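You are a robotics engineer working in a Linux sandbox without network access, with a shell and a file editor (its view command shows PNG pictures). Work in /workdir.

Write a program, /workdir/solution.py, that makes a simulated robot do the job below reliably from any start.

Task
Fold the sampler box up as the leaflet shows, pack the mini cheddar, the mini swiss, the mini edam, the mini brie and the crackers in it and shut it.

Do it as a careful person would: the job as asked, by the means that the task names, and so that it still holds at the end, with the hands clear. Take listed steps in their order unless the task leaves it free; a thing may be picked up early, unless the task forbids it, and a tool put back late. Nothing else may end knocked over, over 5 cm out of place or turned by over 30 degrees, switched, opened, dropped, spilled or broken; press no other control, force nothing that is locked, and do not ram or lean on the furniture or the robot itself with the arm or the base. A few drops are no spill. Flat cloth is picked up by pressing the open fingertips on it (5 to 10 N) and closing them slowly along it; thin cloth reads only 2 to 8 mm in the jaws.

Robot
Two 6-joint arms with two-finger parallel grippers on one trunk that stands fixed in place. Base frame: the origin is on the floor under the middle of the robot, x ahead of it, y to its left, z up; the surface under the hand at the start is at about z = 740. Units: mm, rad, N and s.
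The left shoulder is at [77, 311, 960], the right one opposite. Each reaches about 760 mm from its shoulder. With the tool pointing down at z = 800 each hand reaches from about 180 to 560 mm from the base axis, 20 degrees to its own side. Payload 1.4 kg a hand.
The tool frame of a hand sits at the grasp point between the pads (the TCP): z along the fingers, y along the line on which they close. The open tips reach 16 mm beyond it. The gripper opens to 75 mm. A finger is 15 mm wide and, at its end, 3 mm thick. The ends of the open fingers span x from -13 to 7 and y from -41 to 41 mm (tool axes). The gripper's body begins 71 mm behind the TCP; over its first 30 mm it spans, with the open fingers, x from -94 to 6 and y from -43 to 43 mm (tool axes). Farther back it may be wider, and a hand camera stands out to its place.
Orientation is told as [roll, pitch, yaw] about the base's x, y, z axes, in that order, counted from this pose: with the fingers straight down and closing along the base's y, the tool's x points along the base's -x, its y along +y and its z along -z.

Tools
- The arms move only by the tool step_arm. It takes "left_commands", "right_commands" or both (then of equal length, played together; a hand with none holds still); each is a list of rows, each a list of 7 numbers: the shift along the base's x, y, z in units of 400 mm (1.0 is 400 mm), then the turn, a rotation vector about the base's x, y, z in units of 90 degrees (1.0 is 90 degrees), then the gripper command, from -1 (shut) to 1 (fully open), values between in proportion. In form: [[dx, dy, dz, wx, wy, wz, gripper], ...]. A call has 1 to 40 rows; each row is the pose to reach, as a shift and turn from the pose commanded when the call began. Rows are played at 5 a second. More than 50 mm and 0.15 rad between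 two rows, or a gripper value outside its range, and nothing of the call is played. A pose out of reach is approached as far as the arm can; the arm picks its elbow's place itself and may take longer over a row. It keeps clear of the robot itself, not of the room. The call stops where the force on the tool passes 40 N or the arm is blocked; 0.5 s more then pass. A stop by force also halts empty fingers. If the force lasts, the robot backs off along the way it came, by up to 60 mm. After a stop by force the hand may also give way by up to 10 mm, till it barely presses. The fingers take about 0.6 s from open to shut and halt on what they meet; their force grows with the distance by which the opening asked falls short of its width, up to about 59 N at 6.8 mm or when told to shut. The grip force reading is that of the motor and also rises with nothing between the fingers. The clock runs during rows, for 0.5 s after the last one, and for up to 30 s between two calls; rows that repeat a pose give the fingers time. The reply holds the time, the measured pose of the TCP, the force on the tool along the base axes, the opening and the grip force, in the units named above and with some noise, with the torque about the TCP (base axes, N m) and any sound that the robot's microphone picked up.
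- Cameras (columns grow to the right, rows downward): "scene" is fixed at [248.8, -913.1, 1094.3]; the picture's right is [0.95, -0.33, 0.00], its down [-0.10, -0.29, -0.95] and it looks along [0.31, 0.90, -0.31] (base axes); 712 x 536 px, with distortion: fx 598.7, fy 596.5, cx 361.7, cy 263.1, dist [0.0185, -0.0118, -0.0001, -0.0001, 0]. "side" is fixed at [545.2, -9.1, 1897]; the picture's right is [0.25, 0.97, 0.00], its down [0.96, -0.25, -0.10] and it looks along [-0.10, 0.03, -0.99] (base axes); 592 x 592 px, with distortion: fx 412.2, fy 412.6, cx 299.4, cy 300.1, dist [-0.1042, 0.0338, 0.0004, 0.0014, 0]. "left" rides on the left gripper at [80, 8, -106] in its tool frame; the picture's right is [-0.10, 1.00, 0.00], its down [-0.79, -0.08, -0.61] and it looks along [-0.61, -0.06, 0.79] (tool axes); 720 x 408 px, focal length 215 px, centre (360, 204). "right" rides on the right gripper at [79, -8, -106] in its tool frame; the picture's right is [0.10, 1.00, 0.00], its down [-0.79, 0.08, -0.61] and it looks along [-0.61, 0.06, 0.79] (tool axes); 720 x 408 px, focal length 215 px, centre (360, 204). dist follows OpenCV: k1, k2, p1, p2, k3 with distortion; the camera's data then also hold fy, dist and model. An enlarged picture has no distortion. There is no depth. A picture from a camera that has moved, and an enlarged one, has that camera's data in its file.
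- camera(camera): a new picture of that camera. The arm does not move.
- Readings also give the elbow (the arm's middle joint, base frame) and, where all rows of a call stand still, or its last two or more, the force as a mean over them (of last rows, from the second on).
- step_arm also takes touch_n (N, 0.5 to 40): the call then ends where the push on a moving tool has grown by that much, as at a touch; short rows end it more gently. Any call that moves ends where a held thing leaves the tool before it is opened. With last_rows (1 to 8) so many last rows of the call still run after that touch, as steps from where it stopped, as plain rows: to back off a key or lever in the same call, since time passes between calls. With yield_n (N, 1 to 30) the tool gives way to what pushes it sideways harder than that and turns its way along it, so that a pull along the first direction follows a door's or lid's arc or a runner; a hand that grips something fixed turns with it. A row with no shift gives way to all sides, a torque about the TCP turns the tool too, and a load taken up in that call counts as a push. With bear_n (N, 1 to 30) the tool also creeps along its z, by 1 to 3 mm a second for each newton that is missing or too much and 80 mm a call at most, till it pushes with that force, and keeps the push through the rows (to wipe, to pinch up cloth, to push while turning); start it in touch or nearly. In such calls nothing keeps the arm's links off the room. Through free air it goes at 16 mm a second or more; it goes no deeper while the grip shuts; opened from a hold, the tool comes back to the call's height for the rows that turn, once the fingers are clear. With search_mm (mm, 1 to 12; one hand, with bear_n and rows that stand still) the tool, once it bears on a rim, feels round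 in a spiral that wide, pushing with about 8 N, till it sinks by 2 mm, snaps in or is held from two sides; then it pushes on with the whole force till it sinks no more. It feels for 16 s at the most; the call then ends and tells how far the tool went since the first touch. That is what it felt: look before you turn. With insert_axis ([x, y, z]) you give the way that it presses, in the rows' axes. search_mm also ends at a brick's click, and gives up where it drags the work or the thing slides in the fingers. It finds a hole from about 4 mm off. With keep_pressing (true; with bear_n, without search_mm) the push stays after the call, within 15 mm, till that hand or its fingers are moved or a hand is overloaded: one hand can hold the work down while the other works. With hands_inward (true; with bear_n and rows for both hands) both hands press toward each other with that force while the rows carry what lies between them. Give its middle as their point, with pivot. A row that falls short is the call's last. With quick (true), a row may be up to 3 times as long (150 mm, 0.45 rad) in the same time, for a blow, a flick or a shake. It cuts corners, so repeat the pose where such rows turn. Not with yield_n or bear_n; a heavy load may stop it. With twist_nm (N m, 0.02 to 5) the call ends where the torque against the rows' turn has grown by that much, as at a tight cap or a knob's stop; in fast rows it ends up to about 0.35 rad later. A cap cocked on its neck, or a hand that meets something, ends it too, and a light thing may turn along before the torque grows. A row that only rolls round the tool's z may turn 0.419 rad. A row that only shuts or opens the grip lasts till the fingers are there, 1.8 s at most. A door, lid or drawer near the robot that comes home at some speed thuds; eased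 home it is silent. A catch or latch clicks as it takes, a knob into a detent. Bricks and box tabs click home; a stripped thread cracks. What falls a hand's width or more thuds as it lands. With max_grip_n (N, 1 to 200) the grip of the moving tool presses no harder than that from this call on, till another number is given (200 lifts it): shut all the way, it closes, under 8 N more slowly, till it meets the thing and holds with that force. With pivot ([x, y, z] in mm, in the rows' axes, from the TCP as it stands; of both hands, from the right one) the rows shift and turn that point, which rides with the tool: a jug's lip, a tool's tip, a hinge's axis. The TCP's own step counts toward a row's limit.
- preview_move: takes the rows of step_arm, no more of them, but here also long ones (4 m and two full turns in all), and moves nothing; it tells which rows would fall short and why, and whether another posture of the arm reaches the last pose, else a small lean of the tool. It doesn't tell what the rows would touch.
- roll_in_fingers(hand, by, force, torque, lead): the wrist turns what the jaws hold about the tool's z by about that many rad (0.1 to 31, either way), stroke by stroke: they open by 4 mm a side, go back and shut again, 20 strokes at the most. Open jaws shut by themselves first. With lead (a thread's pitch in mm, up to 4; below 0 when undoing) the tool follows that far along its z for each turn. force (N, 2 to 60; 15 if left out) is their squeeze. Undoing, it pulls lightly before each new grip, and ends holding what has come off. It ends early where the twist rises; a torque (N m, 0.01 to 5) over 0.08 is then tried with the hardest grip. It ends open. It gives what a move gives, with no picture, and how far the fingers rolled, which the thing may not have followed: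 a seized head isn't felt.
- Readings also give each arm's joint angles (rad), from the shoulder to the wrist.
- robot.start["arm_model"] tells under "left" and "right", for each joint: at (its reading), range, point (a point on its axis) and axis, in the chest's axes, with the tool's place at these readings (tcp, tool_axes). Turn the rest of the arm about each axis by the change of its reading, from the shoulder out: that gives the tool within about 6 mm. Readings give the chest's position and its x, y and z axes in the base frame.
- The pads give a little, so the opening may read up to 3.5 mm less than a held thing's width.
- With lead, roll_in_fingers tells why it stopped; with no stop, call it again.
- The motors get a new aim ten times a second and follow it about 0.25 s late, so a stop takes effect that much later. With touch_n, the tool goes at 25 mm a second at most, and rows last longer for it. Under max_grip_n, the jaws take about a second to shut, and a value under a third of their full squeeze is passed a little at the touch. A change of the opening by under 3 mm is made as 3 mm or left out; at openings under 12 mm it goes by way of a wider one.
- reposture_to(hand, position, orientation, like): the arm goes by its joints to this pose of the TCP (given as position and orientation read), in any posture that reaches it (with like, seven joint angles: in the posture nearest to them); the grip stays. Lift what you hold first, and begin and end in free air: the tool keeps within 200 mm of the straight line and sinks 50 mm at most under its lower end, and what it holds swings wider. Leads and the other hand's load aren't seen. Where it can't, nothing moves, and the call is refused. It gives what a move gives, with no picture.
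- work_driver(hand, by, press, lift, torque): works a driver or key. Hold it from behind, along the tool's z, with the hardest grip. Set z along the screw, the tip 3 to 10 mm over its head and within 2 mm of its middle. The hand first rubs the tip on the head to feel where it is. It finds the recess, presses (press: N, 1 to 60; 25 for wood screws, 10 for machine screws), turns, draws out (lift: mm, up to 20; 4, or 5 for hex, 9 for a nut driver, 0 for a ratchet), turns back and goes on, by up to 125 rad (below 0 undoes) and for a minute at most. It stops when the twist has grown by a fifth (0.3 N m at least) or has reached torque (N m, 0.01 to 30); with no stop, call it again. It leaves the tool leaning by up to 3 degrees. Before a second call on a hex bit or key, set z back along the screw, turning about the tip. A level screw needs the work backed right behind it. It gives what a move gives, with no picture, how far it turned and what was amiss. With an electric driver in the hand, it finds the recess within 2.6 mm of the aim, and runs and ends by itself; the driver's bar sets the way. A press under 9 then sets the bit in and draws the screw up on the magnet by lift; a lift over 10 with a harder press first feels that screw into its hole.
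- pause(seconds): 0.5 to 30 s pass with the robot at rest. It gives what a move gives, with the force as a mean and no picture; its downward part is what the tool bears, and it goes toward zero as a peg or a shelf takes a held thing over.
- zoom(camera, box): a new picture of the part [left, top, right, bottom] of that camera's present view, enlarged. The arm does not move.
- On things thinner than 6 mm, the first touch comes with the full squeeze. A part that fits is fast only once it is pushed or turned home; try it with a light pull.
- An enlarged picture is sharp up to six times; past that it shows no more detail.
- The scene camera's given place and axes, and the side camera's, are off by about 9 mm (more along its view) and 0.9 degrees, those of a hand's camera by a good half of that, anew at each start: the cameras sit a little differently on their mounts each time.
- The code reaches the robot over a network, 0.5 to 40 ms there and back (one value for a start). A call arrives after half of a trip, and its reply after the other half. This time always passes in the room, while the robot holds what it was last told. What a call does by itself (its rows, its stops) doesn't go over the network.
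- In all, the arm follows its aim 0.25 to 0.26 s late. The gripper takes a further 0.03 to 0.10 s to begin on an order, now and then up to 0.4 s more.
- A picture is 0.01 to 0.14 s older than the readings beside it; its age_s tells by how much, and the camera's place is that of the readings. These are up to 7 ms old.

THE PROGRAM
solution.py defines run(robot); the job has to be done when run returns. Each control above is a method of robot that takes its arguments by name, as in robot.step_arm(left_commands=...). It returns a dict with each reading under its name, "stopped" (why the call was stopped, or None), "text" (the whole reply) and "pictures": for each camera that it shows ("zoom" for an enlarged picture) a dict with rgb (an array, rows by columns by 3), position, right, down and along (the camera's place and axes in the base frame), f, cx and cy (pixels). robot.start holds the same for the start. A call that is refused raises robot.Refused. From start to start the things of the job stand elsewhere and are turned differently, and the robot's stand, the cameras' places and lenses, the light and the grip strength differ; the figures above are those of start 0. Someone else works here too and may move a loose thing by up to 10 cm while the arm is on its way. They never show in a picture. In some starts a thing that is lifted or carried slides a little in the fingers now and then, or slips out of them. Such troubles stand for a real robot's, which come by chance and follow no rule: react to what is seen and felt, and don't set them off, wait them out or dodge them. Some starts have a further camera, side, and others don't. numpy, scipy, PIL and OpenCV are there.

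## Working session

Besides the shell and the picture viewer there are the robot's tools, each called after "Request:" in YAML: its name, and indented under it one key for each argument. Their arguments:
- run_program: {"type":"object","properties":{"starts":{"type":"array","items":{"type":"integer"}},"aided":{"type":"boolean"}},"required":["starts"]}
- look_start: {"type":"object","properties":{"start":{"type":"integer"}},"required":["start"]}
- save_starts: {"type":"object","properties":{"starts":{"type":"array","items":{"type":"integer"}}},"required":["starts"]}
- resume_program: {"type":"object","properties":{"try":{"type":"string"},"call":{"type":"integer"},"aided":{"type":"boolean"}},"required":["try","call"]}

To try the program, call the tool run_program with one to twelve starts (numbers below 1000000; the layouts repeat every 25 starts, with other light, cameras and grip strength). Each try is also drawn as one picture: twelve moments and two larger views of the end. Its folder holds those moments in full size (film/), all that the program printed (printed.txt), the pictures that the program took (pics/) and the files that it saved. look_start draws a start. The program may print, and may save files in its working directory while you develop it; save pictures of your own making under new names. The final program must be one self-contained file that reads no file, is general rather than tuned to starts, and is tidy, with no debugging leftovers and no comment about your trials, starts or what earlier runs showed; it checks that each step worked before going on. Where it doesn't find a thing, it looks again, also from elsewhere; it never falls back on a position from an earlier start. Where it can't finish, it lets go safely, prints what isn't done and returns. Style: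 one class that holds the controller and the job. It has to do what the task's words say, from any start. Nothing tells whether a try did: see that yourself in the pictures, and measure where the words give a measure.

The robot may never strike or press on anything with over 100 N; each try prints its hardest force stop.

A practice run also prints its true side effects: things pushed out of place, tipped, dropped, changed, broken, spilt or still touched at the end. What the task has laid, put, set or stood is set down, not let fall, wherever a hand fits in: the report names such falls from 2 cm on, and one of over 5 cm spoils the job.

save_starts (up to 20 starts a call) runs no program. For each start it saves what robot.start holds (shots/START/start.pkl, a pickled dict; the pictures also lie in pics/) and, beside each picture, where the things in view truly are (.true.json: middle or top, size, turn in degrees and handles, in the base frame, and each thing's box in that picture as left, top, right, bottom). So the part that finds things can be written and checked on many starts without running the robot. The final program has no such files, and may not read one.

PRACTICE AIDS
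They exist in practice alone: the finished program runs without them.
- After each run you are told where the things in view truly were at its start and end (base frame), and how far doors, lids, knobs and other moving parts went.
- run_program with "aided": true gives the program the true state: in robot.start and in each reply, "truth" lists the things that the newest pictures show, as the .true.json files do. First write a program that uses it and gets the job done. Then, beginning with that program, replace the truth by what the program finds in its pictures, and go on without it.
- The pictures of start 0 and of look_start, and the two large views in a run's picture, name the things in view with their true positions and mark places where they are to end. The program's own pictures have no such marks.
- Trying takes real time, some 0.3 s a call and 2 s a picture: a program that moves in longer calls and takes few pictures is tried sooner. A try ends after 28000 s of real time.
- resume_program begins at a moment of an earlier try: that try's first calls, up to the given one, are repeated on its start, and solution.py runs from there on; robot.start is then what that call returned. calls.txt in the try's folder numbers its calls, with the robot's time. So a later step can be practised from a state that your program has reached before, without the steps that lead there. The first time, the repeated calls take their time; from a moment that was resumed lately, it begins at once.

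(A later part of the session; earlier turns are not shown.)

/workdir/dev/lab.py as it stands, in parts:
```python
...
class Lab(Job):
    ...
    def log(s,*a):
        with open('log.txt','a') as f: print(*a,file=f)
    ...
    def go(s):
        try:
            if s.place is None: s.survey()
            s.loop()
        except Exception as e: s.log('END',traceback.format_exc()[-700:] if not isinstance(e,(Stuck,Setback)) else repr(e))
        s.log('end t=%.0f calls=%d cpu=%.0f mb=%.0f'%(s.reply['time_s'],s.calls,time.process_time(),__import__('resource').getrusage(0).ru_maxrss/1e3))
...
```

View /workdir/dev/m.png

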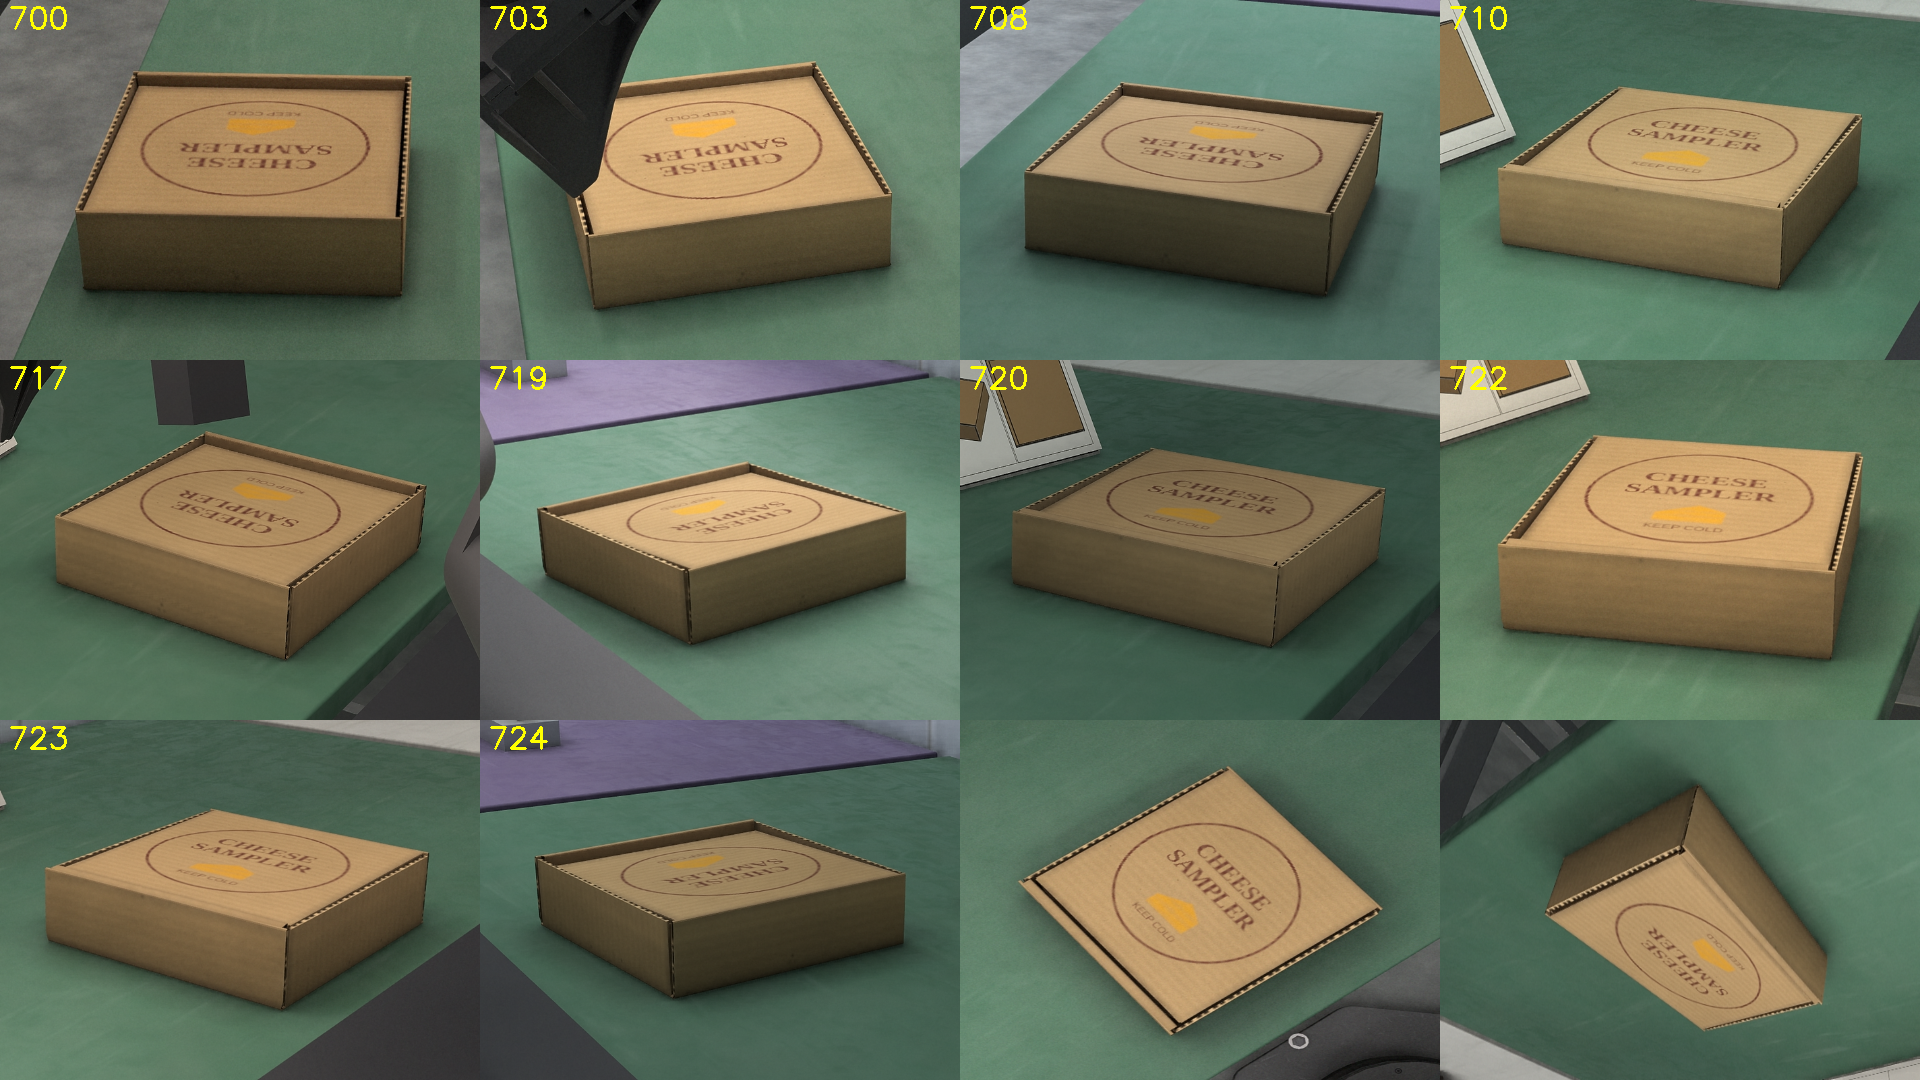

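```bash
cd /workdir; python - <<'EOF'
import cv2,glob,numpy as np,re,json
def shots(d):
    calls=[l.split() for l in open(d+'/calls.txt')]
    looks=[(int(c[0]),float(c[1])) for c in calls if c[3] in('camera','zoom')]
    fs=sorted(glob.glob(d+'/pics/*.png'),key=lambda f:int(re.search(r'/(\d+)_',f[len(d):])[1]))
    return looks,fs
for s in (723,722):
    d=f'/workdir/runs/133_start{s}'; looks,fs=shots(d); print(s,len(looks),len(fs),[f.split('/')[-1] for f in fs[:8]],[f.split('/')[-1] for f in fs[-4:]])
    print(open(fs[20][:-3]+'json').read()[:400])
EOF
awk '$2>1560 && $2<1720 && ($4=="camera"||$4=="reposture_to")' runs/133_start723/calls.txt | tr '\n' ';' | cut -c1-1500
```

```text
723 399 403 ['000_scene.png', '000_left.png', '000_right.png', '000_side.png', '006_scene.png', '007_right.png', '008_left.png', '009_side.png'] ['2455_zoom.png', '2456_zoom.png', '2457_zoom.png', '2458_zoom.png']
{"position": [373.8, 150.4, 934.3], "right": [0.2591, 0.7926, -0.5519], "down": [0.9262, -0.0418, 0.3749], "along": [0.2741, -0.6082, -0.7449], "f": 215.4, "cx": 360.0, "cy": 204.0, "age_s": 0.021}
722 384 388 ['000_scene.png', '000_left.png', '000_right.png', '000_side.png', '006_scene.png', '007_right.png', '008_left.png', '009_side.png'] ['2592_zoom.png', '2593_zoom.png', '2594_zoom.png', '2595_zoom.png']
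{"position": [352.2, 14.1, 1006.2], "right": [-0.1684, 0.9055, -0.3894], "down": [0.9066, 0.2974, 0.2994], "along": [0.387, -0.3026, -0.8711], "f": 215.4, "cx": 360.0, "cy": 204.0, "age_s": 0.035}
2015 1565.0 s camera;2017 1565.1 s camera;2021 1572.3 s camera;2042 1590.2 s camera;2044 1590.4 s camera;2048 1597.3 s camera;2073 1616.1 s camera;2075 1616.2 s camera;2079 1622.1 s camera;2108 1639.8 s camera;2110 1639.9 s camera;2114 1647.0 s camera;2127 1659.5 s camera;2129 1659.7 s camera;2133 1666.2 s camera;2156 1684.1 s camera;2181 1700.1 s camera;2183 1700.3 s camera;2187 1707.9 s camera;
```

```bash
cd /workdir; cat > dev/strip.py <<'EOF'
"""python strip.py RUN_startS t0 t1 [regex of camera]: the program's pictures between two times"""
import cv2,glob,numpy as np,re,sys
d='/workdir/runs/'+sys.argv[1]; t0,t1=map(float,sys.argv[2:4]); pat=sys.argv[4] if sys.argv[4:] else '.'
looks=[float(c[1]) for c in map(str.split,open(d+'/calls.txt')) if c[3] in('camera','zoom')]
fs=sorted(glob.glob(d+'/pics/*.png'),key=lambda f:int(f.split('/')[-1].split('_')[0]))[4:]
tiles=[]
for t,f in zip(looks,fs):
    if t0<=t<=t1 and re.search(pat,f.split('/')[-1]):
        im=cv2.resize(cv2.imread(f),(480,330)); cv2.putText(im,f'{t:.0f} '+f.split('_')[-1][:-4],(8,28),0,.9,(0,255,255),2); tiles.append(im)
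tiles=tiles[:16]; tiles+=[tiles[0]*0]*(-len(tiles)%4)
cv2.imwrite('/workdir/dev/m.png',np.vstack([np.hstack(tiles[i:i+4]) for i in range(0,len(tiles),4)]))
EOF
python dev/strip.py 133_start723 1590 1705 'side|left|right'; cp dev/m.png dev/m1.png; python dev/strip.py 133_start722 285 380 'side|left|right'
```

```text
(no output)
```

View /workdir/dev/m1.png

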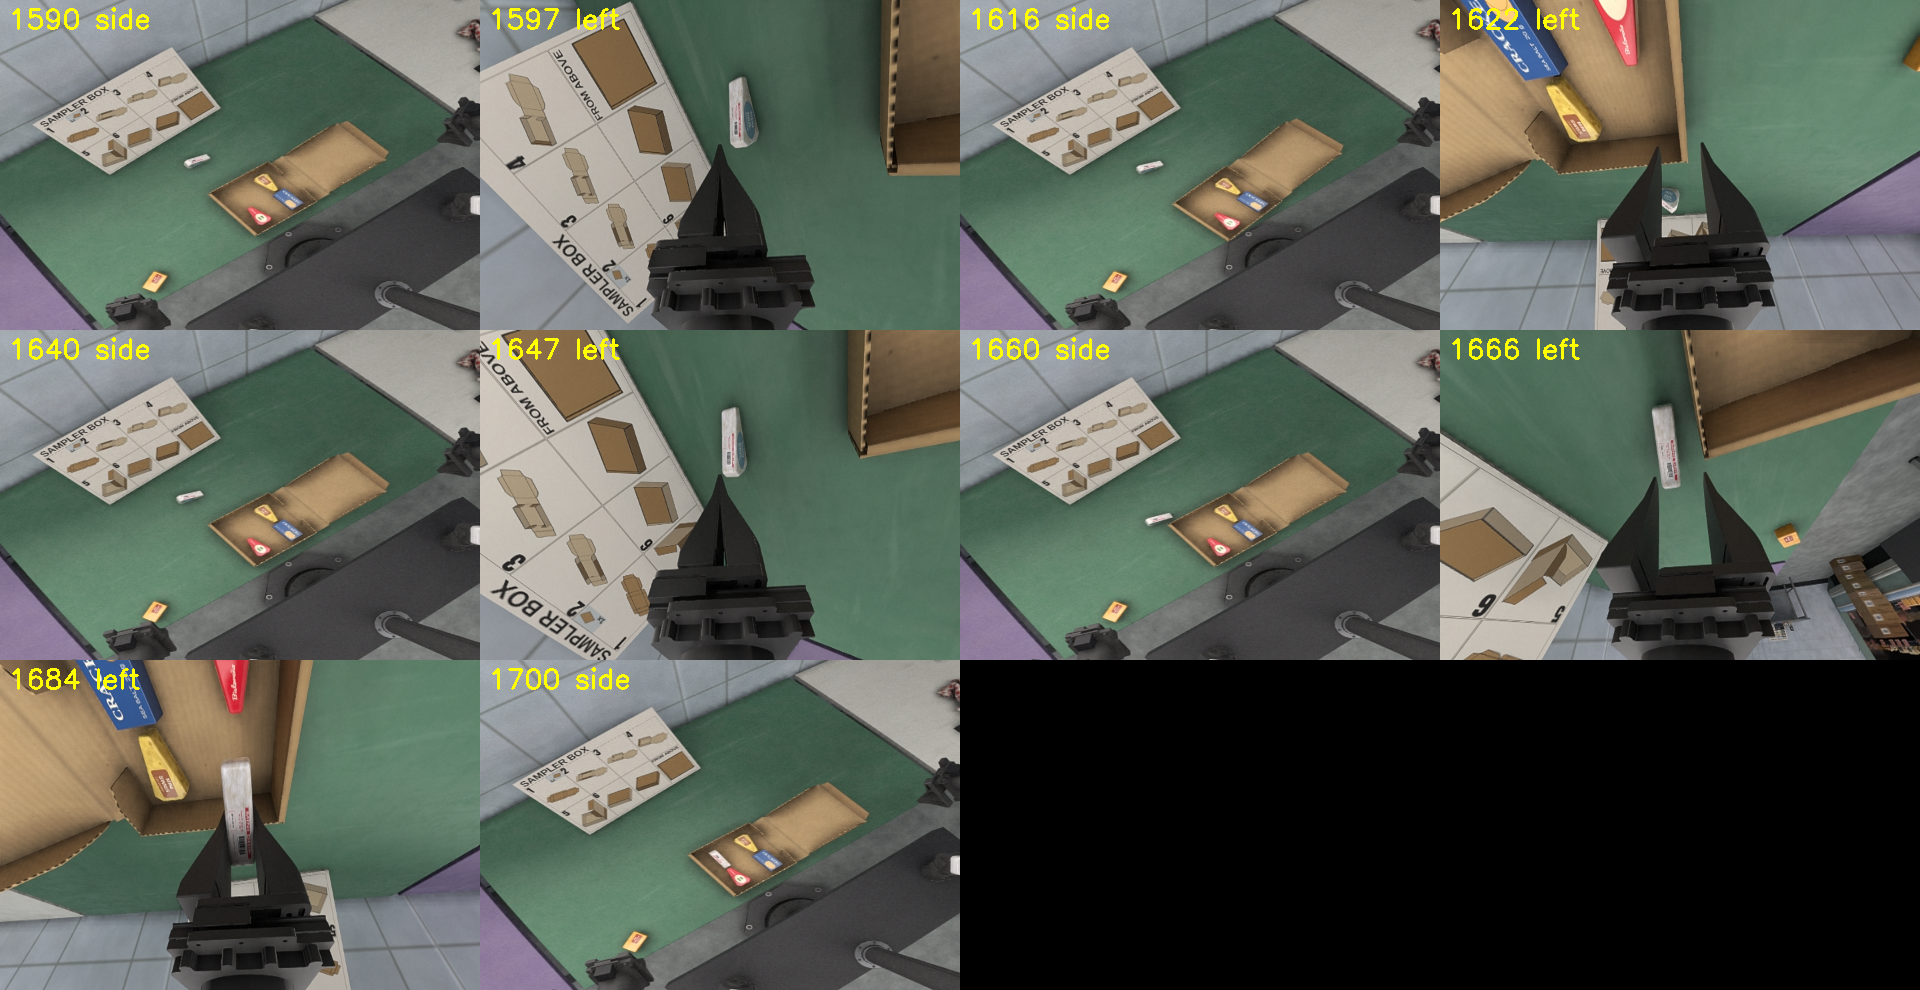

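View /workdir/dev/m.png

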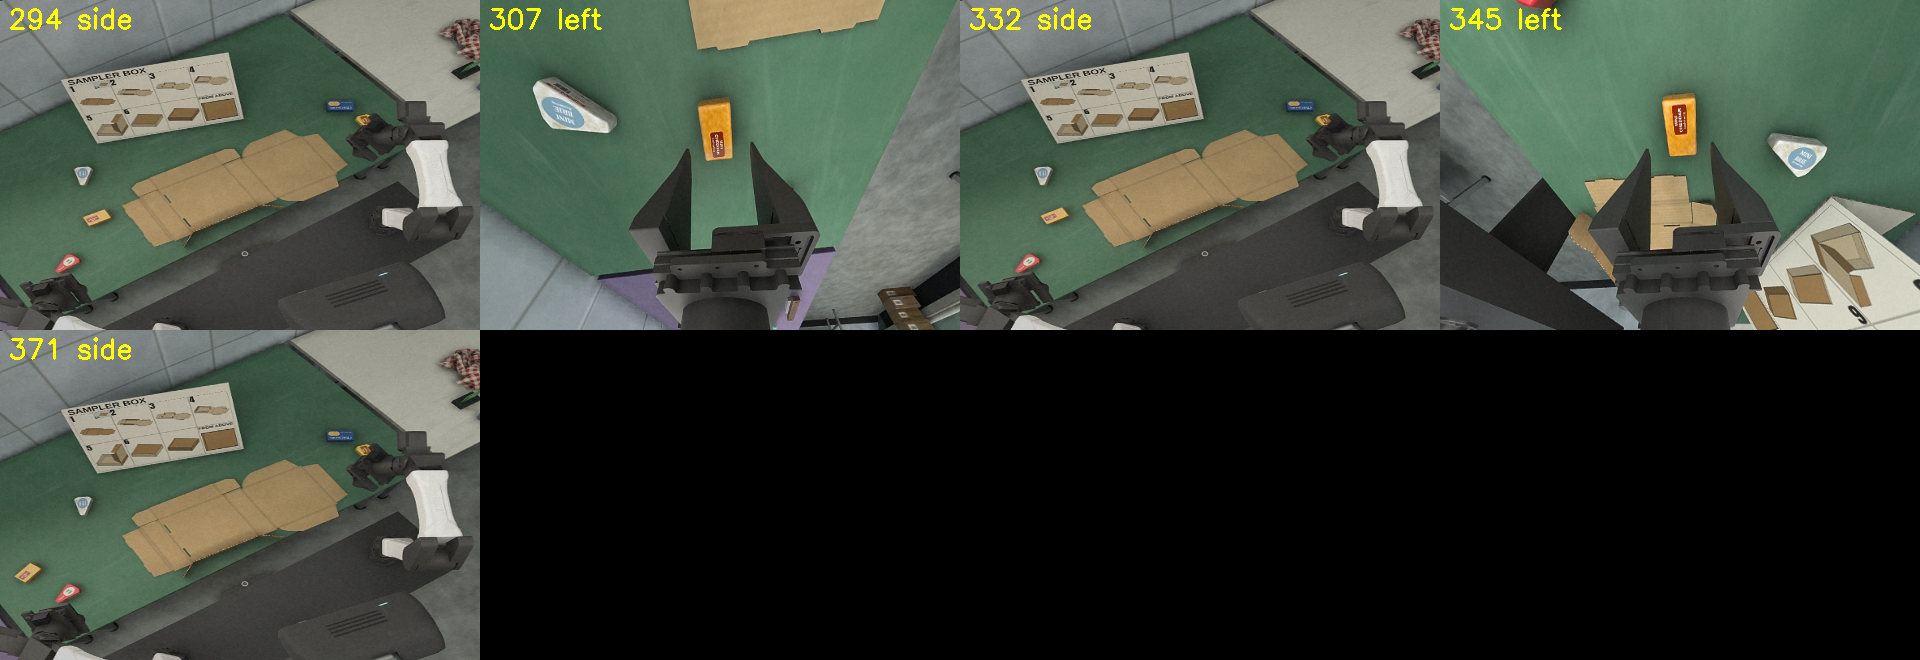

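```bash
cd /workdir; cat > solution.py <<'EOF'
import sys; sys.path.insert(0,'/workdir/dev')
from lab import *
def run(robot):
    robot.start['pictures'].pop('side',None)
    lab=Lab(robot); lab.log('cameras',list(lab.cameras)); lab.go()
EOF
grep -n "sb{s.calls}" dev/lab.py | cut -c1-330
```

```text
101:        if not isinstance(sys.exc_info()[1],Moved) and p[2]<TABLE+200: cv2.imwrite(f'sb{s.calls}.jpg',np.vstack([np.hstack([cv2.resize(s.look(n,None if n in HANDS else pts)[0]['rgb'],(600,400)) for n in row]) for row in ((s.fixed*2)[:2],HANDS)]).clip(0,255).astype(np.uint8)[...,::-1])
```

Request:
run_program:
  starts: [644,647,648,642,625,628]
  aided: true

```text
start 644: the program ran to its end; ended at 2212 s after 2725 calls; force stops 0; side effects: none; picture: runs/134_start644/film.png
truly, at the start (base frame, mm): sampler box middle [506.0, 1.0, 741.0], turned 157.0 degrees; mini cheddar middle [639.0, 392.0, 751.0], turned 159.0 degrees; sampler box inside top [506.0, 0.0, 743.0], turned 157.0 degrees; mini swiss middle [330.0, -472.0, 751.0], turned -166.0 degrees; mini edam middle [446.0, 339.0, 751.0], turned -97.0 degrees; mini brie middle [657.0, 257.0, 751.0], turned -32.0 degrees; crackers middle [480.0, -558.0, 751.0], turned -160.0 degrees; sampler box right front ear middle [443.0, 167.0, 741.0], turned to -0.0 degrees (shut 90.0, open 0.0); sampler box right side middle [393.0, 49.0, 741.0], turned to 0.0 degrees (shut 90.0, open 0.0); sampler box lid flap middle [362.0, -339.0, 741.0], turned to 0.0 degrees (shut 90.0, open 0.0); sampler box front wall middle [557.0, 119.0, 741.0], turned to -0.0 degrees (shut 90.0, open 0.0); sampler box wall top middle [568.0, 147.0, 741.0], turned to -0.0 degrees (shut 90.0, open 0.0); sampler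 box inner wall middle [580.0, 174.0, 741.0], turned to 0.0 degrees (shut 90.0, open 0.0); sampler box right back ear middle [343.0, -68.0, 741.0], turned to 0.0 degrees (shut 90.0, open 0.0); sampler box lid middle [408.0, -230.0, 741.0], turned to 0.0 degrees (shut 90.0, open 0.0); sampler box right lid wing middle [303.0, -189.0, 741.0], turned to 0.0 degrees (shut 90.0, open 0.0)
truly, at the end (base frame, mm): sampler box middle [402.0, 59.0, 741.0], turned -174.0 degrees; mini cheddar middle [415.0, 52.0, 754.0], turned -176.0 degrees; sampler box inside top [402.0, 57.0, 743.0], turned -174.0 degrees; mini swiss middle [445.0, 7.0, 754.0], turned 1.0 degrees; mini edam middle [356.0, 95.0, 754.0], turned -176.0 degrees; mini brie middle [441.0, 105.0, 754.0], turned 5.0 degrees; crackers middle [366.0, 1.0, 754.0], turned -174.0 degrees; sampler box wall top middle [392.0, 157.0, 795.0], turned to 79.4 degrees (shut 90.0, open 0.0); sampler box front wall middle [392.0, 160.0, 768.0], turned to 89.6 degrees (shut 90.0, open 0.0); sampler box inner wall middle [392.0, 153.0, 770.0], turned to 99.7 degrees (shut 90.0, open 0.0); sampler box lid flap middle [393.0, 148.0, 766.0], turned to 85.7 degrees (shut 90.0, open 0.0); sampler box left front ear middle [459.0, 163.0, 768.0], turned to 89.6 degrees (shut 90.0, open 0.0); sampler box right back ear middle [344.0, -46.0, 768.0], turned to 89.7 degrees (shut 90.0, open 0.0); sampler box right side middle [305.0, 49.0, 768.0], turned to 89.6 degrees (shut 90.0, open 0.0); sampler box right lid wing middle [312.0, 46.0, 770.0], turned to 95.2 degrees (shut 90.0, open 0.0); sampler box lid middle [402.0, 52.0, 791.0], turned to 94.2 degrees (shut 90.0, open 0.0)
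truly, parts that move: sampler box right front ear turns from 90 (shut) to 0 (open) degrees: -0 at the start, -76.7 to 172 on the way, 89.6 at the end; sampler box right side turns from 90 (shut) to 0 (open) degrees: 0 at the start, 0 to 160.9 on the way, 89.6 at the end; sampler box lid flap turns from 90 (shut) to 0 (open) degrees: 0 at the start, 0 to 109.9 on the way, 85.7 at the end; sampler box front wall turns from 90 (shut) to 0 (open) degrees: -0 at the start, -0.1 to 90.9 on the way, 89.6 at the end; sampler box wall top turns from 90 (shut) to 0 (open) degrees: -0 at the start, -0.4 to 98.4 on the way, 79.4 at the end; sampler box inner wall turns from 90 (shut) to 0 (open) degrees: 0 at the start, -0.1 to 108.5 on the way, 99.7 at the end; sampler box right back ear turns from 90 (shut) to 0 (open) degrees: 0 at the start, -38.8 to 161.2 on the way, 89.7 at the end; sampler box lid turns from 90 (shut) to 0 (open) degrees: 0 at the start, -3.5 to 94.2 on the way, 94.2 at the end

start 647: the program ran to its end; ended at 2021 s after 2479 calls; force stops 0; side effects: none; picture: runs/134_start647/film.png
truly, at the start (base frame, mm): sampler box middle [417.0, -21.0, 741.0], turned 174.0 degrees; mini cheddar middle [511.0, 260.0, 751.0], turned 85.0 degrees; sampler box inside top [417.0, -23.0, 743.0], turned 174.0 degrees; mini swiss middle [404.0, -555.0, 751.0], turned -16.0 degrees; mini edam middle [383.0, 271.0, 751.0], turned -17.0 degrees; mini brie middle [673.0, 206.0, 751.0], turned -32.0 degrees; crackers middle [508.0, -542.0, 751.0], turned 56.0 degrees; sampler box right front ear middle [307.0, 118.0, 741.0], turned to -0.0 degrees (shut 90.0, open 0.0); sampler box lid flap middle [380.0, -389.0, 741.0], turned to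 0.0 degrees (shut 90.0, open 0.0); sampler box right side middle [294.0, -9.0, 741.0], turned to 0.0 degrees (shut 90.0, open 0.0); sampler box front wall middle [430.0, 107.0, 741.0], turned to -0.0 degrees (shut 90.0, open 0.0); sampler box wall top middle [432.0, 136.0, 741.0], turned to -0.0 degrees (shut 90.0, open 0.0); sampler box right back ear middle [282.0, -136.0, 741.0], turned to 0.0 degrees (shut 90.0, open 0.0); sampler box inner wall middle [435.0, 166.0, 741.0], turned to 0.0 degrees (shut 90.0, open 0.0); sampler box right lid wing middle [279.0, -263.0, 741.0], turned to 0.0 degrees (shut 90.0, open 0.0); sampler box lid middle [392.0, -271.0, 741.0], turned to 0.0 degrees (shut 90.0, open 0.0)
truly, at the end (base frame, mm): sampler box middle [403.0, 22.0, 741.0], turned -179.0 degrees; mini cheddar middle [415.0, 21.0, 754.0], turned 180.0 degrees; sampler box inside top [403.0, 21.0, 743.0], turned -179.0 degrees; mini swiss middle [436.0, 67.0, 754.0], turned 0.0 degrees; mini edam middle [360.0, 67.0, 754.0], turned -179.0 degrees; mini brie middle [441.0, -27.0, 754.0], turned 2.0 degrees; crackers middle [361.0, -30.0, 754.0], turned -179.0 degrees; sampler box wall top middle [401.0, 121.0, 795.0], turned to 79.5 degrees (shut 90.0, open 0.0); sampler box right front ear middle [334.0, 120.0, 768.0], turned to 89.6 degrees (shut 90.0, open 0.0); sampler box front wall middle [401.0, 124.0, 768.0], turned to 89.6 degrees (shut 90.0, open 0.0); sampler box inner wall middle [402.0, 117.0, 770.0], turned to 99.6 degrees (shut 90.0, open 0.0); sampler box lid flap middle [402.0, 113.0, 766.0], turned to 87.0 degrees (shut 90.0, open 0.0); sampler box right back ear middle [337.0, -77.0, 768.0], turned to 89.5 degrees (shut 90.0, open 0.0); sampler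 box back wall middle [405.0, -80.0, 768.0], turned to 88.9 degrees (shut 90.0, open 0.0); sampler box left front ear middle [469.0, 122.0, 768.0], turned to 89.6 degrees (shut 90.0, open 0.0); sampler box left back ear middle [472.0, -75.0, 768.0], turned to 89.5 degrees (shut 90.0, open 0.0)
truly, parts that move: sampler box right front ear turns from 90 (shut) to 0 (open) degrees: -0 at the start, -58.6 to 172 on the way, 89.6 at the end; sampler box lid flap turns from 90 (shut) to 0 (open) degrees: 0 at the start, 0 to 107.7 on the way, 87 at the end; sampler box right side turns from 90 (shut) to 0 (open) degrees: 0 at the start, 0 to 156 on the way, 89.5 at the end; sampler box front wall turns from 90 (shut) to 0 (open) degrees: -0 at the start, -0.3 to 91.6 on the way, 89.6 at the end; sampler box wall top turns from 90 (shut) to 0 (open) degrees: -0 at the start, -0 to 95.4 on the way, 79.5 at the end; sampler box right back ear turns from 90 (shut) to 0 (open) degrees: 0 at the start, -58.5 to 172 on the way, 89.5 at the end; sampler box inner wall turns from 90 (shut) to 0 (open) degrees: 0 at the start, -0.1 to 109 on the way, 99.6 at the end; sampler box right lid wing turns from 90 (shut) to 0 (open) degrees: 0 at the start, 0 to 172 on the way, 92.7 at the end

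start 648: the program ran to its end; ended at 1883 s after 2314 calls; force stops 0; side effects: none; picture: runs/134_start648/film.png
truly, at the start (base frame, mm): sampler box middle [467.0, 56.0, 741.0], turned 160.0 degrees; mini cheddar middle [377.0, 421.0, 751.0], turned 145.0 degrees; sampler box inside top [466.0, 55.0, 743.0], turned 160.0 degrees; mini swiss middle [407.0, -398.0, 751.0], turned -67.0 degrees; mini edam middle [377.0, 296.0, 751.0], turned 5.0 degrees; mini brie middle [666.0, 57.0, 751.0], turned 72.0 degrees; crackers middle [641.0, -381.0, 751.0], turned 109.0 degrees; sampler box right lid wing middle [275.0, -146.0, 741.0], turned to 0.0 degrees (shut 90.0, open 0.0); sampler box right front ear middle [394.0, 218.0, 741.0], turned to -0.0 degrees (shut 90.0, open 0.0); sampler box right side middle [351.0, 98.0, 741.0], turned to 0.0 degrees (shut 90.0, open 0.0); sampler box lid middle [383.0, -180.0, 741.0], turned to 0.0 degrees (shut 90.0, open 0.0); sampler box right back ear middle [308.0, -23.0, 741.0], turned to 0.0 degrees (shut 90.0, open 0.0); sampler box back wall middle [424.0, -65.0, 741.0], turned to -0.0 degrees (shut 90.0, open 0.0); sampler box front wall middle [510.0, 177.0, 741.0], turned to -0.0 degrees (shut 90.0, open 0.0); sampler box lid flap middle [343.0, -292.0, 741.0], turned to 0.0 degrees (shut 90.0, open 0.0); sampler box wall top middle [520.0, 205.0, 741.0], turned to -0.0 degrees (shut 90.0, open 0.0)
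truly, at the end (base frame, mm): sampler box middle [410.0, 20.0, 741.0], turned 179.0 degrees; mini cheddar middle [420.0, 20.0, 754.0], turned 178.0 degrees; sampler box inside top [410.0, 19.0, 743.0], turned 179.0 degrees; mini swiss middle [450.0, -31.0, 754.0], turned -1.0 degrees; mini edam middle [366.0, -30.0, 754.0], turned 177.0 degrees; mini brie middle [448.0, 68.0, 754.0], turned -1.0 degrees; crackers middle [368.0, 68.0, 754.0], turned 179.0 degrees; sampler box right front ear middle [345.0, 120.0, 768.0], turned to 89.6 degrees (shut 90.0, open 0.0); sampler box wall top middle [412.0, 119.0, 795.0], turned to 79.7 degrees (shut 90.0, open 0.0); sampler box front wall middle [412.0, 122.0, 768.0], turned to 89.6 degrees (shut 90.0, open 0.0); sampler box inner wall middle [412.0, 115.0, 770.0], turned to 99.4 degrees (shut 90.0, open 0.0); sampler box right back ear middle [340.0, -76.0, 768.0], turned to 89.8 degrees (shut 90.0, open 0.0); sampler box lid flap middle [412.0, 111.0, 766.0], turned to 86.2 degrees (shut 90.0, open 0.0); sampler box back wall middle [408.0, -82.0, 768.0], turned to 88.3 degrees (shut 90.0, open 0.0); sampler box left front ear middle [479.0, 117.0, 768.0], turned to 89.6 degrees (shut 90.0, open 0.0); sampler box left back ear middle [475.0, -79.0, 768.0], turned to 89.8 degrees (shut 90.0, open 0.0)
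truly, parts that move: sampler box right lid wing turns from 90 (shut) to 0 (open) degrees: 0 at the start, 0 to 172 on the way, 94.4 at the end; sampler box right front ear turns from 90 (shut) to 0 (open) degrees: -0 at the start, -76.4 to 172 on the way, 89.6 at the end; sampler box right side turns from 90 (shut) to 0 (open) degrees: 0 at the start, 0 to 160.4 on the way, 89.5 at the end; sampler box lid turns from 90 (shut) to 0 (open) degrees: 0 at the start, -4.2 to 93.7 on the way, 93.7 at the end; sampler box right back ear turns from 90 (shut) to 0 (open) degrees: 0 at the start, -76.3 to 171.9 on the way, 89.8 at the end; sampler box back wall turns from 90 (shut) to 0 (open) degrees: -0 at the start, -0.2 to 90.5 on the way, 88.3 at the end; sampler box front wall turns from 90 (shut) to 0 (open) degrees: -0 at the start, -0.2 to 90.6 on the way, 89.6 at the end; sampler box lid flap turns from 90 (shut) to 0 (open) degrees: 0 at the start, 0 to 112.8 on the way, 86.2 at the end

start 642: the program ran to its end; ended at 1958 s after 2375 calls; force stops 0; side effects: none; picture: runs/134_start642/film.png
truly, at the start (base frame, mm): sampler box middle [493.0, -59.0, 741.0], turned 2.0 degrees; mini cheddar middle [388.0, 489.0, 751.0], turned -136.0 degrees; sampler box inside top [493.0, -57.0, 743.0], turned 2.0 degrees; mini swiss middle [461.0, -411.0, 751.0], turned 115.0 degrees; mini edam middle [410.0, 383.0, 751.0], turned 10.0 degrees; mini brie middle [534.0, 397.0, 751.0], turned 25.0 degrees; crackers middle [626.0, -411.0, 751.0], turned 2.0 degrees; sampler box left lid wing middle [372.0, 192.0, 741.0], turned to 0.0 degrees (shut 90.0, open 0.0); sampler box left back ear middle [366.0, 65.0, 741.0], turned to 0.0 degrees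 (shut 90.0, open 0.0); sampler box lid middle [485.0, 192.0, 741.0], turned to 0.0 degrees (shut 90.0, open 0.0); sampler box back wall middle [489.0, 69.0, 741.0], turned to -0.0 degrees (shut 90.0, open 0.0); sampler box left side middle [370.0, -63.0, 741.0], turned to 0.0 degrees (shut 90.0, open 0.0); sampler box lid flap middle [482.0, 311.0, 741.0], turned to 0.0 degrees (shut 90.0, open 0.0); sampler box left front ear middle [374.0, -190.0, 741.0], turned to -0.0 degrees (shut 90.0, open 0.0); sampler box inner wall middle [499.0, -246.0, 741.0], turned to 0.0 degrees (shut 90.0, open 0.0); sampler box right lid wing middle [598.0, 199.0, 741.0], turned to 0.0 degrees (shut 90.0, open 0.0)
truly, at the end (base frame, mm): sampler box middle [399.0, -25.0, 741.0], turned -2.0 degrees; mini cheddar middle [409.0, -22.0, 754.0], turned 177.0 degrees; sampler box inside top [399.0, -24.0, 743.0], turned -2.0 degrees; mini swiss middle [440.0, 24.0, 754.0], turned -2.0 degrees; mini edam middle [354.0, -69.0, 754.0], turned 175.0 degrees; mini brie middle [439.0, -73.0, 754.0], turned -3.0 degrees; crackers middle [358.0, 25.0, 754.0], turned -1.0 degrees; sampler box wall top middle [396.0, -124.0, 795.0], turned to 81.2 degrees (shut 90.0, open 0.0); sampler box left front ear middle [328.0, -121.0, 768.0], turned to 89.6 degrees (shut 90.0, open 0.0); sampler box front wall middle [396.0, -127.0, 768.0], turned to 89.5 degrees (shut 90.0, open 0.0); sampler box inner wall middle [396.0, -120.0, 769.0], turned to 97.9 degrees (shut 90.0, open 0.0); sampler box lid flap middle [396.0, -117.0, 766.0], turned to 88.6 degrees (shut 90.0, open 0.0); sampler box left back ear middle [335.0, 75.0, 768.0], turned to 89.8 degrees (shut 90.0, open 0.0); sampler box right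 front ear middle [463.0, -126.0, 768.0], turned to 89.6 degrees (shut 90.0, open 0.0); sampler box back wall middle [403.0, 76.0, 768.0], turned to 90.3 degrees (shut 90.0, open 0.0); sampler box right back ear middle [470.0, 70.0, 768.0], turned to 89.8 degrees (shut 90.0, open 0.0)
truly, parts that move: sampler box left lid wing turns from 90 (shut) to 0 (open) degrees: 0 at the start, 0 to 172 on the way, 96.5 at the end; sampler box left back ear turns from 90 (shut) to 0 (open) degrees: 0 at the start, -71.6 to 172 on the way, 89.8 at the end; sampler box lid turns from 90 (shut) to 0 (open) degrees: 0 at the start, -2.1 to 91.7 on the way, 91.7 at the end; sampler box back wall turns from 90 (shut) to 0 (open) degrees: -0 at the start, -0.3 to 90.5 on the way, 90.3 at the end; sampler box left side turns from 90 (shut) to 0 (open) degrees: 0 at the start, 0 to 158.8 on the way, 88.9 at the end; sampler box lid flap turns from 90 (shut) to 0 (open) degrees: 0 at the start, 0 to 117 on the way, 88.6 at the end; sampler box left front ear turns from 90 (shut) to 0 (open) degrees: -0 at the start, -71.6 to 172 on the way, 89.6 at the end; sampler box inner wall turns from 90 (shut) to 0 (open) degrees: 0 at the start, -0.1 to 109.2 on the way, 97.9 at the end

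start 625: the program ran to its end; ended at 1674 s after 1997 calls; force stops 0; side effects: mini edam was let fall 4 cm into its place; picture: runs/134_start625/film.png
truly, at the start (base frame, mm): sampler box middle [439.0, -1.0, 741.0], turned 148.0 degrees; mini cheddar middle [345.0, 285.0, 751.0], turned -123.0 degrees; sampler box inside top [438.0, -2.0, 743.0], turned 148.0 degrees; mini swiss middle [327.0, -412.0, 751.0], turned -27.0 degrees; mini edam middle [714.0, 122.0, 751.0], turned -161.0 degrees; mini brie middle [581.0, 319.0, 751.0], turned -156.0 degrees; crackers middle [579.0, -403.0, 751.0], turned -84.0 degrees; sampler box lid middle [308.0, -215.0, 741.0], turned to 0.0 degrees (shut 90.0, open 0.0); sampler box right front ear middle [401.0, 172.0, 741.0], turned to -0.0 degrees (shut 90.0, open 0.0); sampler box back wall middle [372.0, -110.0, 741.0], turned to -0.0 degrees (shut 90.0, open 0.0); sampler box right side middle [334.0, 64.0, 741.0], turned to 0.0 degrees (shut 90.0, open 0.0); sampler box left lid wing middle [402.0, -277.0, 741.0], turned to 0.0 degrees (shut 90.0, open 0.0); sampler box right lid wing middle [209.0, -159.0, 741.0], turned to 0.0 degrees (shut 90.0, open 0.0); sampler box left back ear middle [477.0, -174.0, 741.0], turned to 0.0 degrees (shut 90.0, open 0.0); sampler box lid flap middle [246.0, -316.0, 741.0], turned to 0.0 degrees (shut 90.0, open 0.0); sampler box front wall middle [507.0, 108.0, 741.0], turned to -0.0 degrees (shut 90.0, open 0.0)
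truly, at the end (base frame, mm): sampler box middle [383.0, 16.0, 741.0], turned 180.0 degrees; mini cheddar middle [397.0, 413.0, 751.0], turned 107.0 degrees; sampler box inside top [383.0, 14.0, 743.0], turned 180.0 degrees; mini swiss middle [369.0, -460.0, 751.0], turned 63.0 degrees; mini edam middle [459.0, 179.0, 756.0], turned -64.0 degrees; mini brie middle [522.0, 442.0, 751.0], turned -75.0 degrees; crackers middle [341.0, -34.0, 754.0], turned 1.0 degrees; sampler box lid flap middle [382.0, -300.0, 887.0], turned to 56.5 degrees (shut 90.0, open 0.0); sampler box right lid wing middle [289.0, -207.0, 837.0], turned to 87.8 degrees (shut 90.0, open 0.0); sampler box lid middle [382.0, -215.0, 817.0], turned to -1.2 degrees (shut 90.0, open 0.0); sampler box left lid wing middle [473.0, -208.0, 837.0], turned to 92.2 degrees (shut 90.0, open 0.0); sampler box wall top middle [383.0, 114.0, 795.0], turned to 80.0 degrees (shut 90.0, open 0.0); sampler box right front ear middle [315.0, 115.0, 769.0], turned to 89.6 degrees (shut 90.0, open 0.0); sampler box front wall middle [383.0, 118.0, 768.0], turned to 89.6 degrees (shut 90.0, open 0.0); sampler box inner wall middle [383.0, 111.0, 770.0], turned to 99.1 degrees (shut 90.0, open 0.0); sampler box right back ear middle [314.0, -84.0, 769.0], turned to 86.9 degrees (shut 90.0, open 0.0)
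truly, parts that move: sampler box lid turns from 90 (shut) to 0 (open) degrees: 0 at the start, -1.8 to 14.8 on the way, -1.2 at the end; sampler box right front ear turns from 90 (shut) to 0 (open) degrees: -0 at the start, -51.4 to 172 on the way, 89.6 at the end; sampler box back wall turns from 90 (shut) to 0 (open) degrees: -0 at the start, -0.5 to 31 on the way, 31 at the end; sampler box right side turns from 90 (shut) to 0 (open) degrees: 0 at the start, 0 to 154.2 on the way, 88.7 at the end; sampler box left lid wing turns from 90 (shut) to 0 (open) degrees: 0 at the start, 0 to 172 on the way, 92.2 at the end; sampler box right lid wing turns from 90 (shut) to 0 (open) degrees: 0 at the start, 0 to 172 on the way, 87.8 at the end; sampler box left back ear turns from 90 (shut) to 0 (open) degrees: 0 at the start, -75.3 to 172 on the way, 87 at the end; sampler box lid flap turns from 90 (shut) to 0 (open) degrees: 0 at the start, 0 to 108.8 on the way, 56.5 at the end

start 628: the program ran to its end; ended at 1950 s after 2381 calls; force stops 0; side effects: none; picture: runs/134_start628/film.png
truly, at the start (base frame, mm): sampler box middle [441.0, -61.0, 741.0], turned -166.0 degrees; mini cheddar middle [425.0, 234.0, 751.0], turned -41.0 degrees; sampler box inside top [442.0, -63.0, 743.0], turned -166.0 degrees; mini swiss middle [297.0, -288.0, 751.0], turned -74.0 degrees; mini edam middle [635.0, 233.0, 751.0], turned -65.0 degrees; mini brie middle [505.0, 339.0, 751.0], turned -116.0 degrees; crackers middle [575.0, -518.0, 751.0], turned -179.0 degrees; sampler box right side middle [322.0, -92.0, 741.0], turned to 0.0 degrees (shut 90.0, open 0.0); sampler box right back ear middle [354.0, -215.0, 741.0], turned to 0.0 degrees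 (shut 90.0, open 0.0); sampler box right front ear middle [290.0, 32.0, 741.0], turned to -0.0 degrees (shut 90.0, open 0.0); sampler box back wall middle [473.0, -186.0, 741.0], turned to -0.0 degrees (shut 90.0, open 0.0); sampler box right lid wing middle [395.0, -336.0, 741.0], turned to 0.0 degrees (shut 90.0, open 0.0); sampler box front wall middle [409.0, 63.0, 741.0], turned to -0.0 degrees (shut 90.0, open 0.0); sampler box wall top middle [402.0, 92.0, 741.0], turned to -0.0 degrees (shut 90.0, open 0.0); sampler box lid middle [503.0, -305.0, 741.0], turned to 0.0 degrees (shut 90.0, open 0.0); sampler box inner wall middle [395.0, 120.0, 741.0], turned to 0.0 degrees (shut 90.0, open 0.0)
truly, at the end (base frame, mm): sampler box middle [399.0, 21.0, 741.0], turned -179.0 degrees; mini cheddar middle [409.0, 21.0, 754.0], turned 1.0 degrees; sampler box inside top [399.0, 20.0, 743.0], turned -179.0 degrees; mini swiss middle [353.0, 67.0, 754.0], turned -178.0 degrees; mini edam middle [432.0, 66.0, 754.0], turned 2.0 degrees; mini brie middle [438.0, -27.0, 754.0], turned 0.0 degrees; crackers middle [356.0, -30.0, 754.0], turned -179.0 degrees; sampler box wall top middle [396.0, 120.0, 795.0], turned to 80.9 degrees (shut 90.0, open 0.0); sampler box right front ear middle [329.0, 118.0, 768.0], turned to 89.6 degrees (shut 90.0, open 0.0); sampler box front wall middle [396.0, 123.0, 768.0], turned to 89.5 degrees (shut 90.0, open 0.0); sampler box inner wall middle [396.0, 116.0, 769.0], turned to 98.3 degrees (shut 90.0, open 0.0); sampler box lid flap middle [397.0, 112.0, 766.0], turned to 88.0 degrees (shut 90.0, open 0.0); sampler box right back ear middle [333.0, -79.0, 768.0], turned to 89.6 degrees (shut 90.0, open 0.0); sampler box left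 front ear middle [464.0, 121.0, 768.0], turned to 89.6 degrees (shut 90.0, open 0.0); sampler box back wall middle [401.0, -80.0, 768.0], turned to 89.8 degrees (shut 90.0, open 0.0); sampler box left back ear middle [468.0, -76.0, 768.0], turned to 89.6 degrees (shut 90.0, open 0.0)
truly, parts that move: sampler box right side turns from 90 (shut) to 0 (open) degrees: 0 at the start, 0 to 160.2 on the way, 89.5 at the end; sampler box right back ear turns from 90 (shut) to 0 (open) degrees: 0 at the start, -75.5 to 168.5 on the way, 89.6 at the end; sampler box right front ear turns from 90 (shut) to 0 (open) degrees: -0 at the start, -75.6 to 172 on the way, 89.6 at the end; sampler box back wall turns from 90 (shut) to 0 (open) degrees: -0 at the start, -0.3 to 90.5 on the way, 89.8 at the end; sampler box right lid wing turns from 90 (shut) to 0 (open) degrees: 0 at the start, 0 to 172 on the way, 88.1 at the end; sampler box front wall turns from 90 (shut) to 0 (open) degrees: -0 at the start, -0.1 to 91.7 on the way, 89.5 at the end; sampler box wall top turns from 90 (shut) to 0 (open) degrees: -0 at the start, -0.2 to 105.8 on the way, 80.9 at the end; sampler box lid turns from 90 (shut) to 0 (open) degrees: 0 at the start, -2.1 to 92.2 on the way, 92.2 at the end
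```

```bash
cd /workdir; cp dev/final_133.py solution.py
```

```text
(no output)
```

```bash
cd /workdir; grep -n "pack the crackers" runs/134_start625/log.txt | head -1; awk '/pack the crackers/{f=1} f' runs/134_start625/log.txt | cut -c1-260 | head -70; cd dev; for s in 644 647 648 642 628; do echo == $s; grep -h SETBACK ../runs/134_start$s/log.txt | cut -c1-150; done
```

```text
85:@1696 t=1388 pack the crackers 4.3 r1.9 pla=[_552_-383___-1],gri=[_1_12__0] | r2.2 pla=[361_-27___6],gri=[_1_12__0]
@1696 t=1388 pack the crackers 4.3 r1.9 pla=[_552_-383___-1],gri=[_1_12__0] | r2.2 pla=[361_-27___6],gri=[_1_12__0]
   -> [fix r [-2  9  0]] 44.9/44.9/0.2 42.8/42.0/0.0 43.9/44.1/0.0 41.8/41.4/2.3
     goods: WRONG cheddar [ 2.6  6.5 -0. ] WRONG brie [4.8 4.4 2. ]
@1750 t=1430 move the edam 2.7 l1.0 pla=[729_134__-3],gri=[_-1__48_-14] | l1.3 pla=[493_224__-2],gri=[_-1__48_-14]
   -> 42.0/51.9/0.0 42.0/46.4/3.1
     goods: WRONG brie [4.8 4.4 2. ]
@1792 t=1466 pack the edam 4.3 l3.6 pla=[493_224__-2],gri=[_-1_-15_-14] | l2.0 pla=[359__68___3],gri=[_-1_-15_-14]
   SETBACK 1826 row 7 (left): held thing left tool pack/carry/set_down/travel/play 42.0/51.7/0.1 42.0/46.4/5.1 [1820 STOP row 7 (left): held thing left tool]
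   ->
     goods: WRONG edam [ 20.8  37.6 -37. ] WRONG brie [4.8 4.4 2. ] mini edam tilt 90
@1836 t=1500 pack the edam 3.8 l4.5 pla=[493_224__-2],gri=[_-1___0_-14] | l1.3 pla=[358__69___3],gri=[_-1___0_-14]
   SETBACK 1846 edam has moved pack/carry/arrive/confirm/confirm
   ->
     goods: WRONG edam [ 20.8  37.6 -37. ] WRONG brie [4.8 4.4 2. ] mini edam tilt 90
@1852 t=1515 pack the edam 2.9 l4.3 pla=[493_224__-2],gri=[_1_33_14] | l1.3 pla=[441__69___6],gri=[_1_33_14]
   SETBACK 1860 edam has moved pack/carry/arrive/confirm/confirm
   ->
     goods: WRONG cheddar [ 2.6  5.5 -0. ] WRONG edam [ 20.8  37.6 -37. ] WRONG brie [4.8 4.4 2. ] mini edam tilt 90
@1866 t=1529 pack the edam 2.3 l1.0 pla=[493_224__-2],gri=[__1__33_-14] | l1.4 pla=[441_-28___6],gri=[__1__33_-14]
   SETBACK 1874 edam has moved pack/carry/arrive/confirm/confirm
   ->
     goods: WRONG edam [ 20.8  37.6 -37. ] WRONG brie [4.8 4.4 2. ] mini edam tilt 90
@1880 t=1546 pack the edam 1.5 l5.1 pla=[493_224__-2],gri=[_-1__12_-14] | l0.8 pla=[358__68___3],gri=[_-1__12_-14]
   SETBACK 1888 edam has moved pack/carry/arrive/confirm/confirm
   ->
     goods: WRONG cheddar [ 2.6  8.5 -2. ] WRONG edam [ 20.8  37.6 -37. ] WRONG brie [ 4.8  8.4 -4. ] mini edam tilt 90
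@1894 t=1562 pack the edam 0.9 l3.6 pla=[493_224__-2],gri=[_-1_-15_-14] | l2.0 pla=[358__69___3],gri=[_-1_-15_-14]
   SETBACK 1902 edam has moved pack/carry/arrive/confirm/confirm
   ->
     goods: WRONG edam [ 20.8  37.6 -37. ] WRONG brie [ 4.8  8.4 -4. ] mini edam tilt 90
@1908 t=1578 pack the edam 0.4 l4.5 pla=[493_224__-2],gri=[_-1___0_-14] | l1.3 pla=[358__69___3],gri=[_-1___0_-14]
   SETBACK 1916 edam has moved pack/carry/arrive/confirm/confirm
   ->
     goods: WRONG edam [ 20.8  37.6 -37. ] WRONG brie [ 4.8  8.4 -4. ] mini edam tilt 90
@1922 t=1594 pack the edam -0.5 l4.3 pla=[493_224__-2],gri=[_1_33_14] | l1.3 pla=[442__69___6],gri=[_1_33_14]
   SETBACK 1930 edam has moved pack/carry/arrive/confirm/confirm
   ->
     goods: WRONG edam [ 20.8  37.6 -37. ] WRONG brie [ 4.8  8.4 -4. ] mini edam tilt 90
@1936 t=1609 pack the edam -1.1 l1.0 pla=[493_224__-2],gri=[__1__33_-14] | l1.4 pla=[442_-27___6],gri=[__1__33_-14]
   SETBACK 1944 edam has moved pack/carry/arrive/confirm/confirm
   ->
     goods: WRONG edam [ 20.8  37.6 -37. ] WRONG brie [ 4.8  8.4 -4. ] mini edam tilt 90
@1950 t=1625 pack the edam -2.0 l5.1 pla=[493_224__-2],gri=[_-1__12_-14] | l0.8 pla=[357__69___3],gri=[_-1__12_-14]
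   SETBACK 1958 edam has moved pack/carry/arrive/confirm/confirm
   ->
     goods: WRONG cheddar [ 2.6  6.5 -0. ] WRONG edam [ 20.8  37.6 -37. ] WRONG brie [ 4.8  8.4 -2. ] mini edam tilt 90
@1964 t=1641 pack the edam -2.5 l3.6 pla=[493_224__-2],gri=[_-1_-15_-14] | l2.0 pla=[359__69___3],gri=[_-1_-15_-14]
   SETBACK 1972 edam has moved pack/carry/arrive/confirm/confirm
   ->
     goods: WRONG edam [ 20.8  37.6 -37. ] WRONG brie [ 4.8  8.4 -2. ] mini edam tilt 90
@1978 t=1656 pack the edam -3.0 l4.5 pla=[493_224__-2],gri=[_-1___0_-14] | l1.3 pla=[358__69___3],gri=[_-1___0_-14]
   SETBACK 1986 edam has moved pack/carry/arrive/confirm/confirm
   ->
     goods: WRONG cheddar [ 2.6  6.5 -0. ] WRONG edam [ 20.8  37.6 -37. ] WRONG brie [ 4.8  8.4 -2. ] mini edam tilt 90
@1992 t=1672 pack the edam -3.8 l4.3 pla=[493_224__-2],gri=[_1_33_14] | l1.3 pla=[440__69___6],gri=[_1_33_14]
END Stuck('pack the edam')
end t=1672 calls=1997 cpu=216 mb=317
== 644
   SETBACK 156 held off its way fold/follow/follow [settle 7]
   SETBACK 232 held off its way fold/follow/follow
   SETBACK 889 row 9 (left): held thing left tool bring_box/set_aside/relocate/carry/set_down/travel/play 42.0/51.7/0.1 42.0/46.6/5.2 [883 STOP row 9 
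   SETBACK 908 edam has moved bring_box/set_aside/relocate/carry/arrive/confirm/confirm
   SETBACK 1709 held off its way fold/follow/follow
   SETBACK 2426 brie has moved pack/carry/arrive/confirm/confirm
== 647
   SETBACK 2091 row 10 (left): held thing left tool pack/carry/set_down/travel/play 42.0/53.8/0.0 42.0/46.2/6.4 [2085 STOP row 10 (left): held thing l
== 648
== 642
   SETBACK 2091 brie has moved pack/carry/arrive/confirm/confirm
== 628
   SETBACK 207 row 2 (right): held thing left tool bring_box/set_aside/relocate/carry/follow/follow/play 42.0/54.2/0.0 42.0/46.4/5.7 [201 STOP row 2 (
   SETBACK 920 brie has moved bring_box/set_aside/relocate/carry/arrive/confirm/confirm
```

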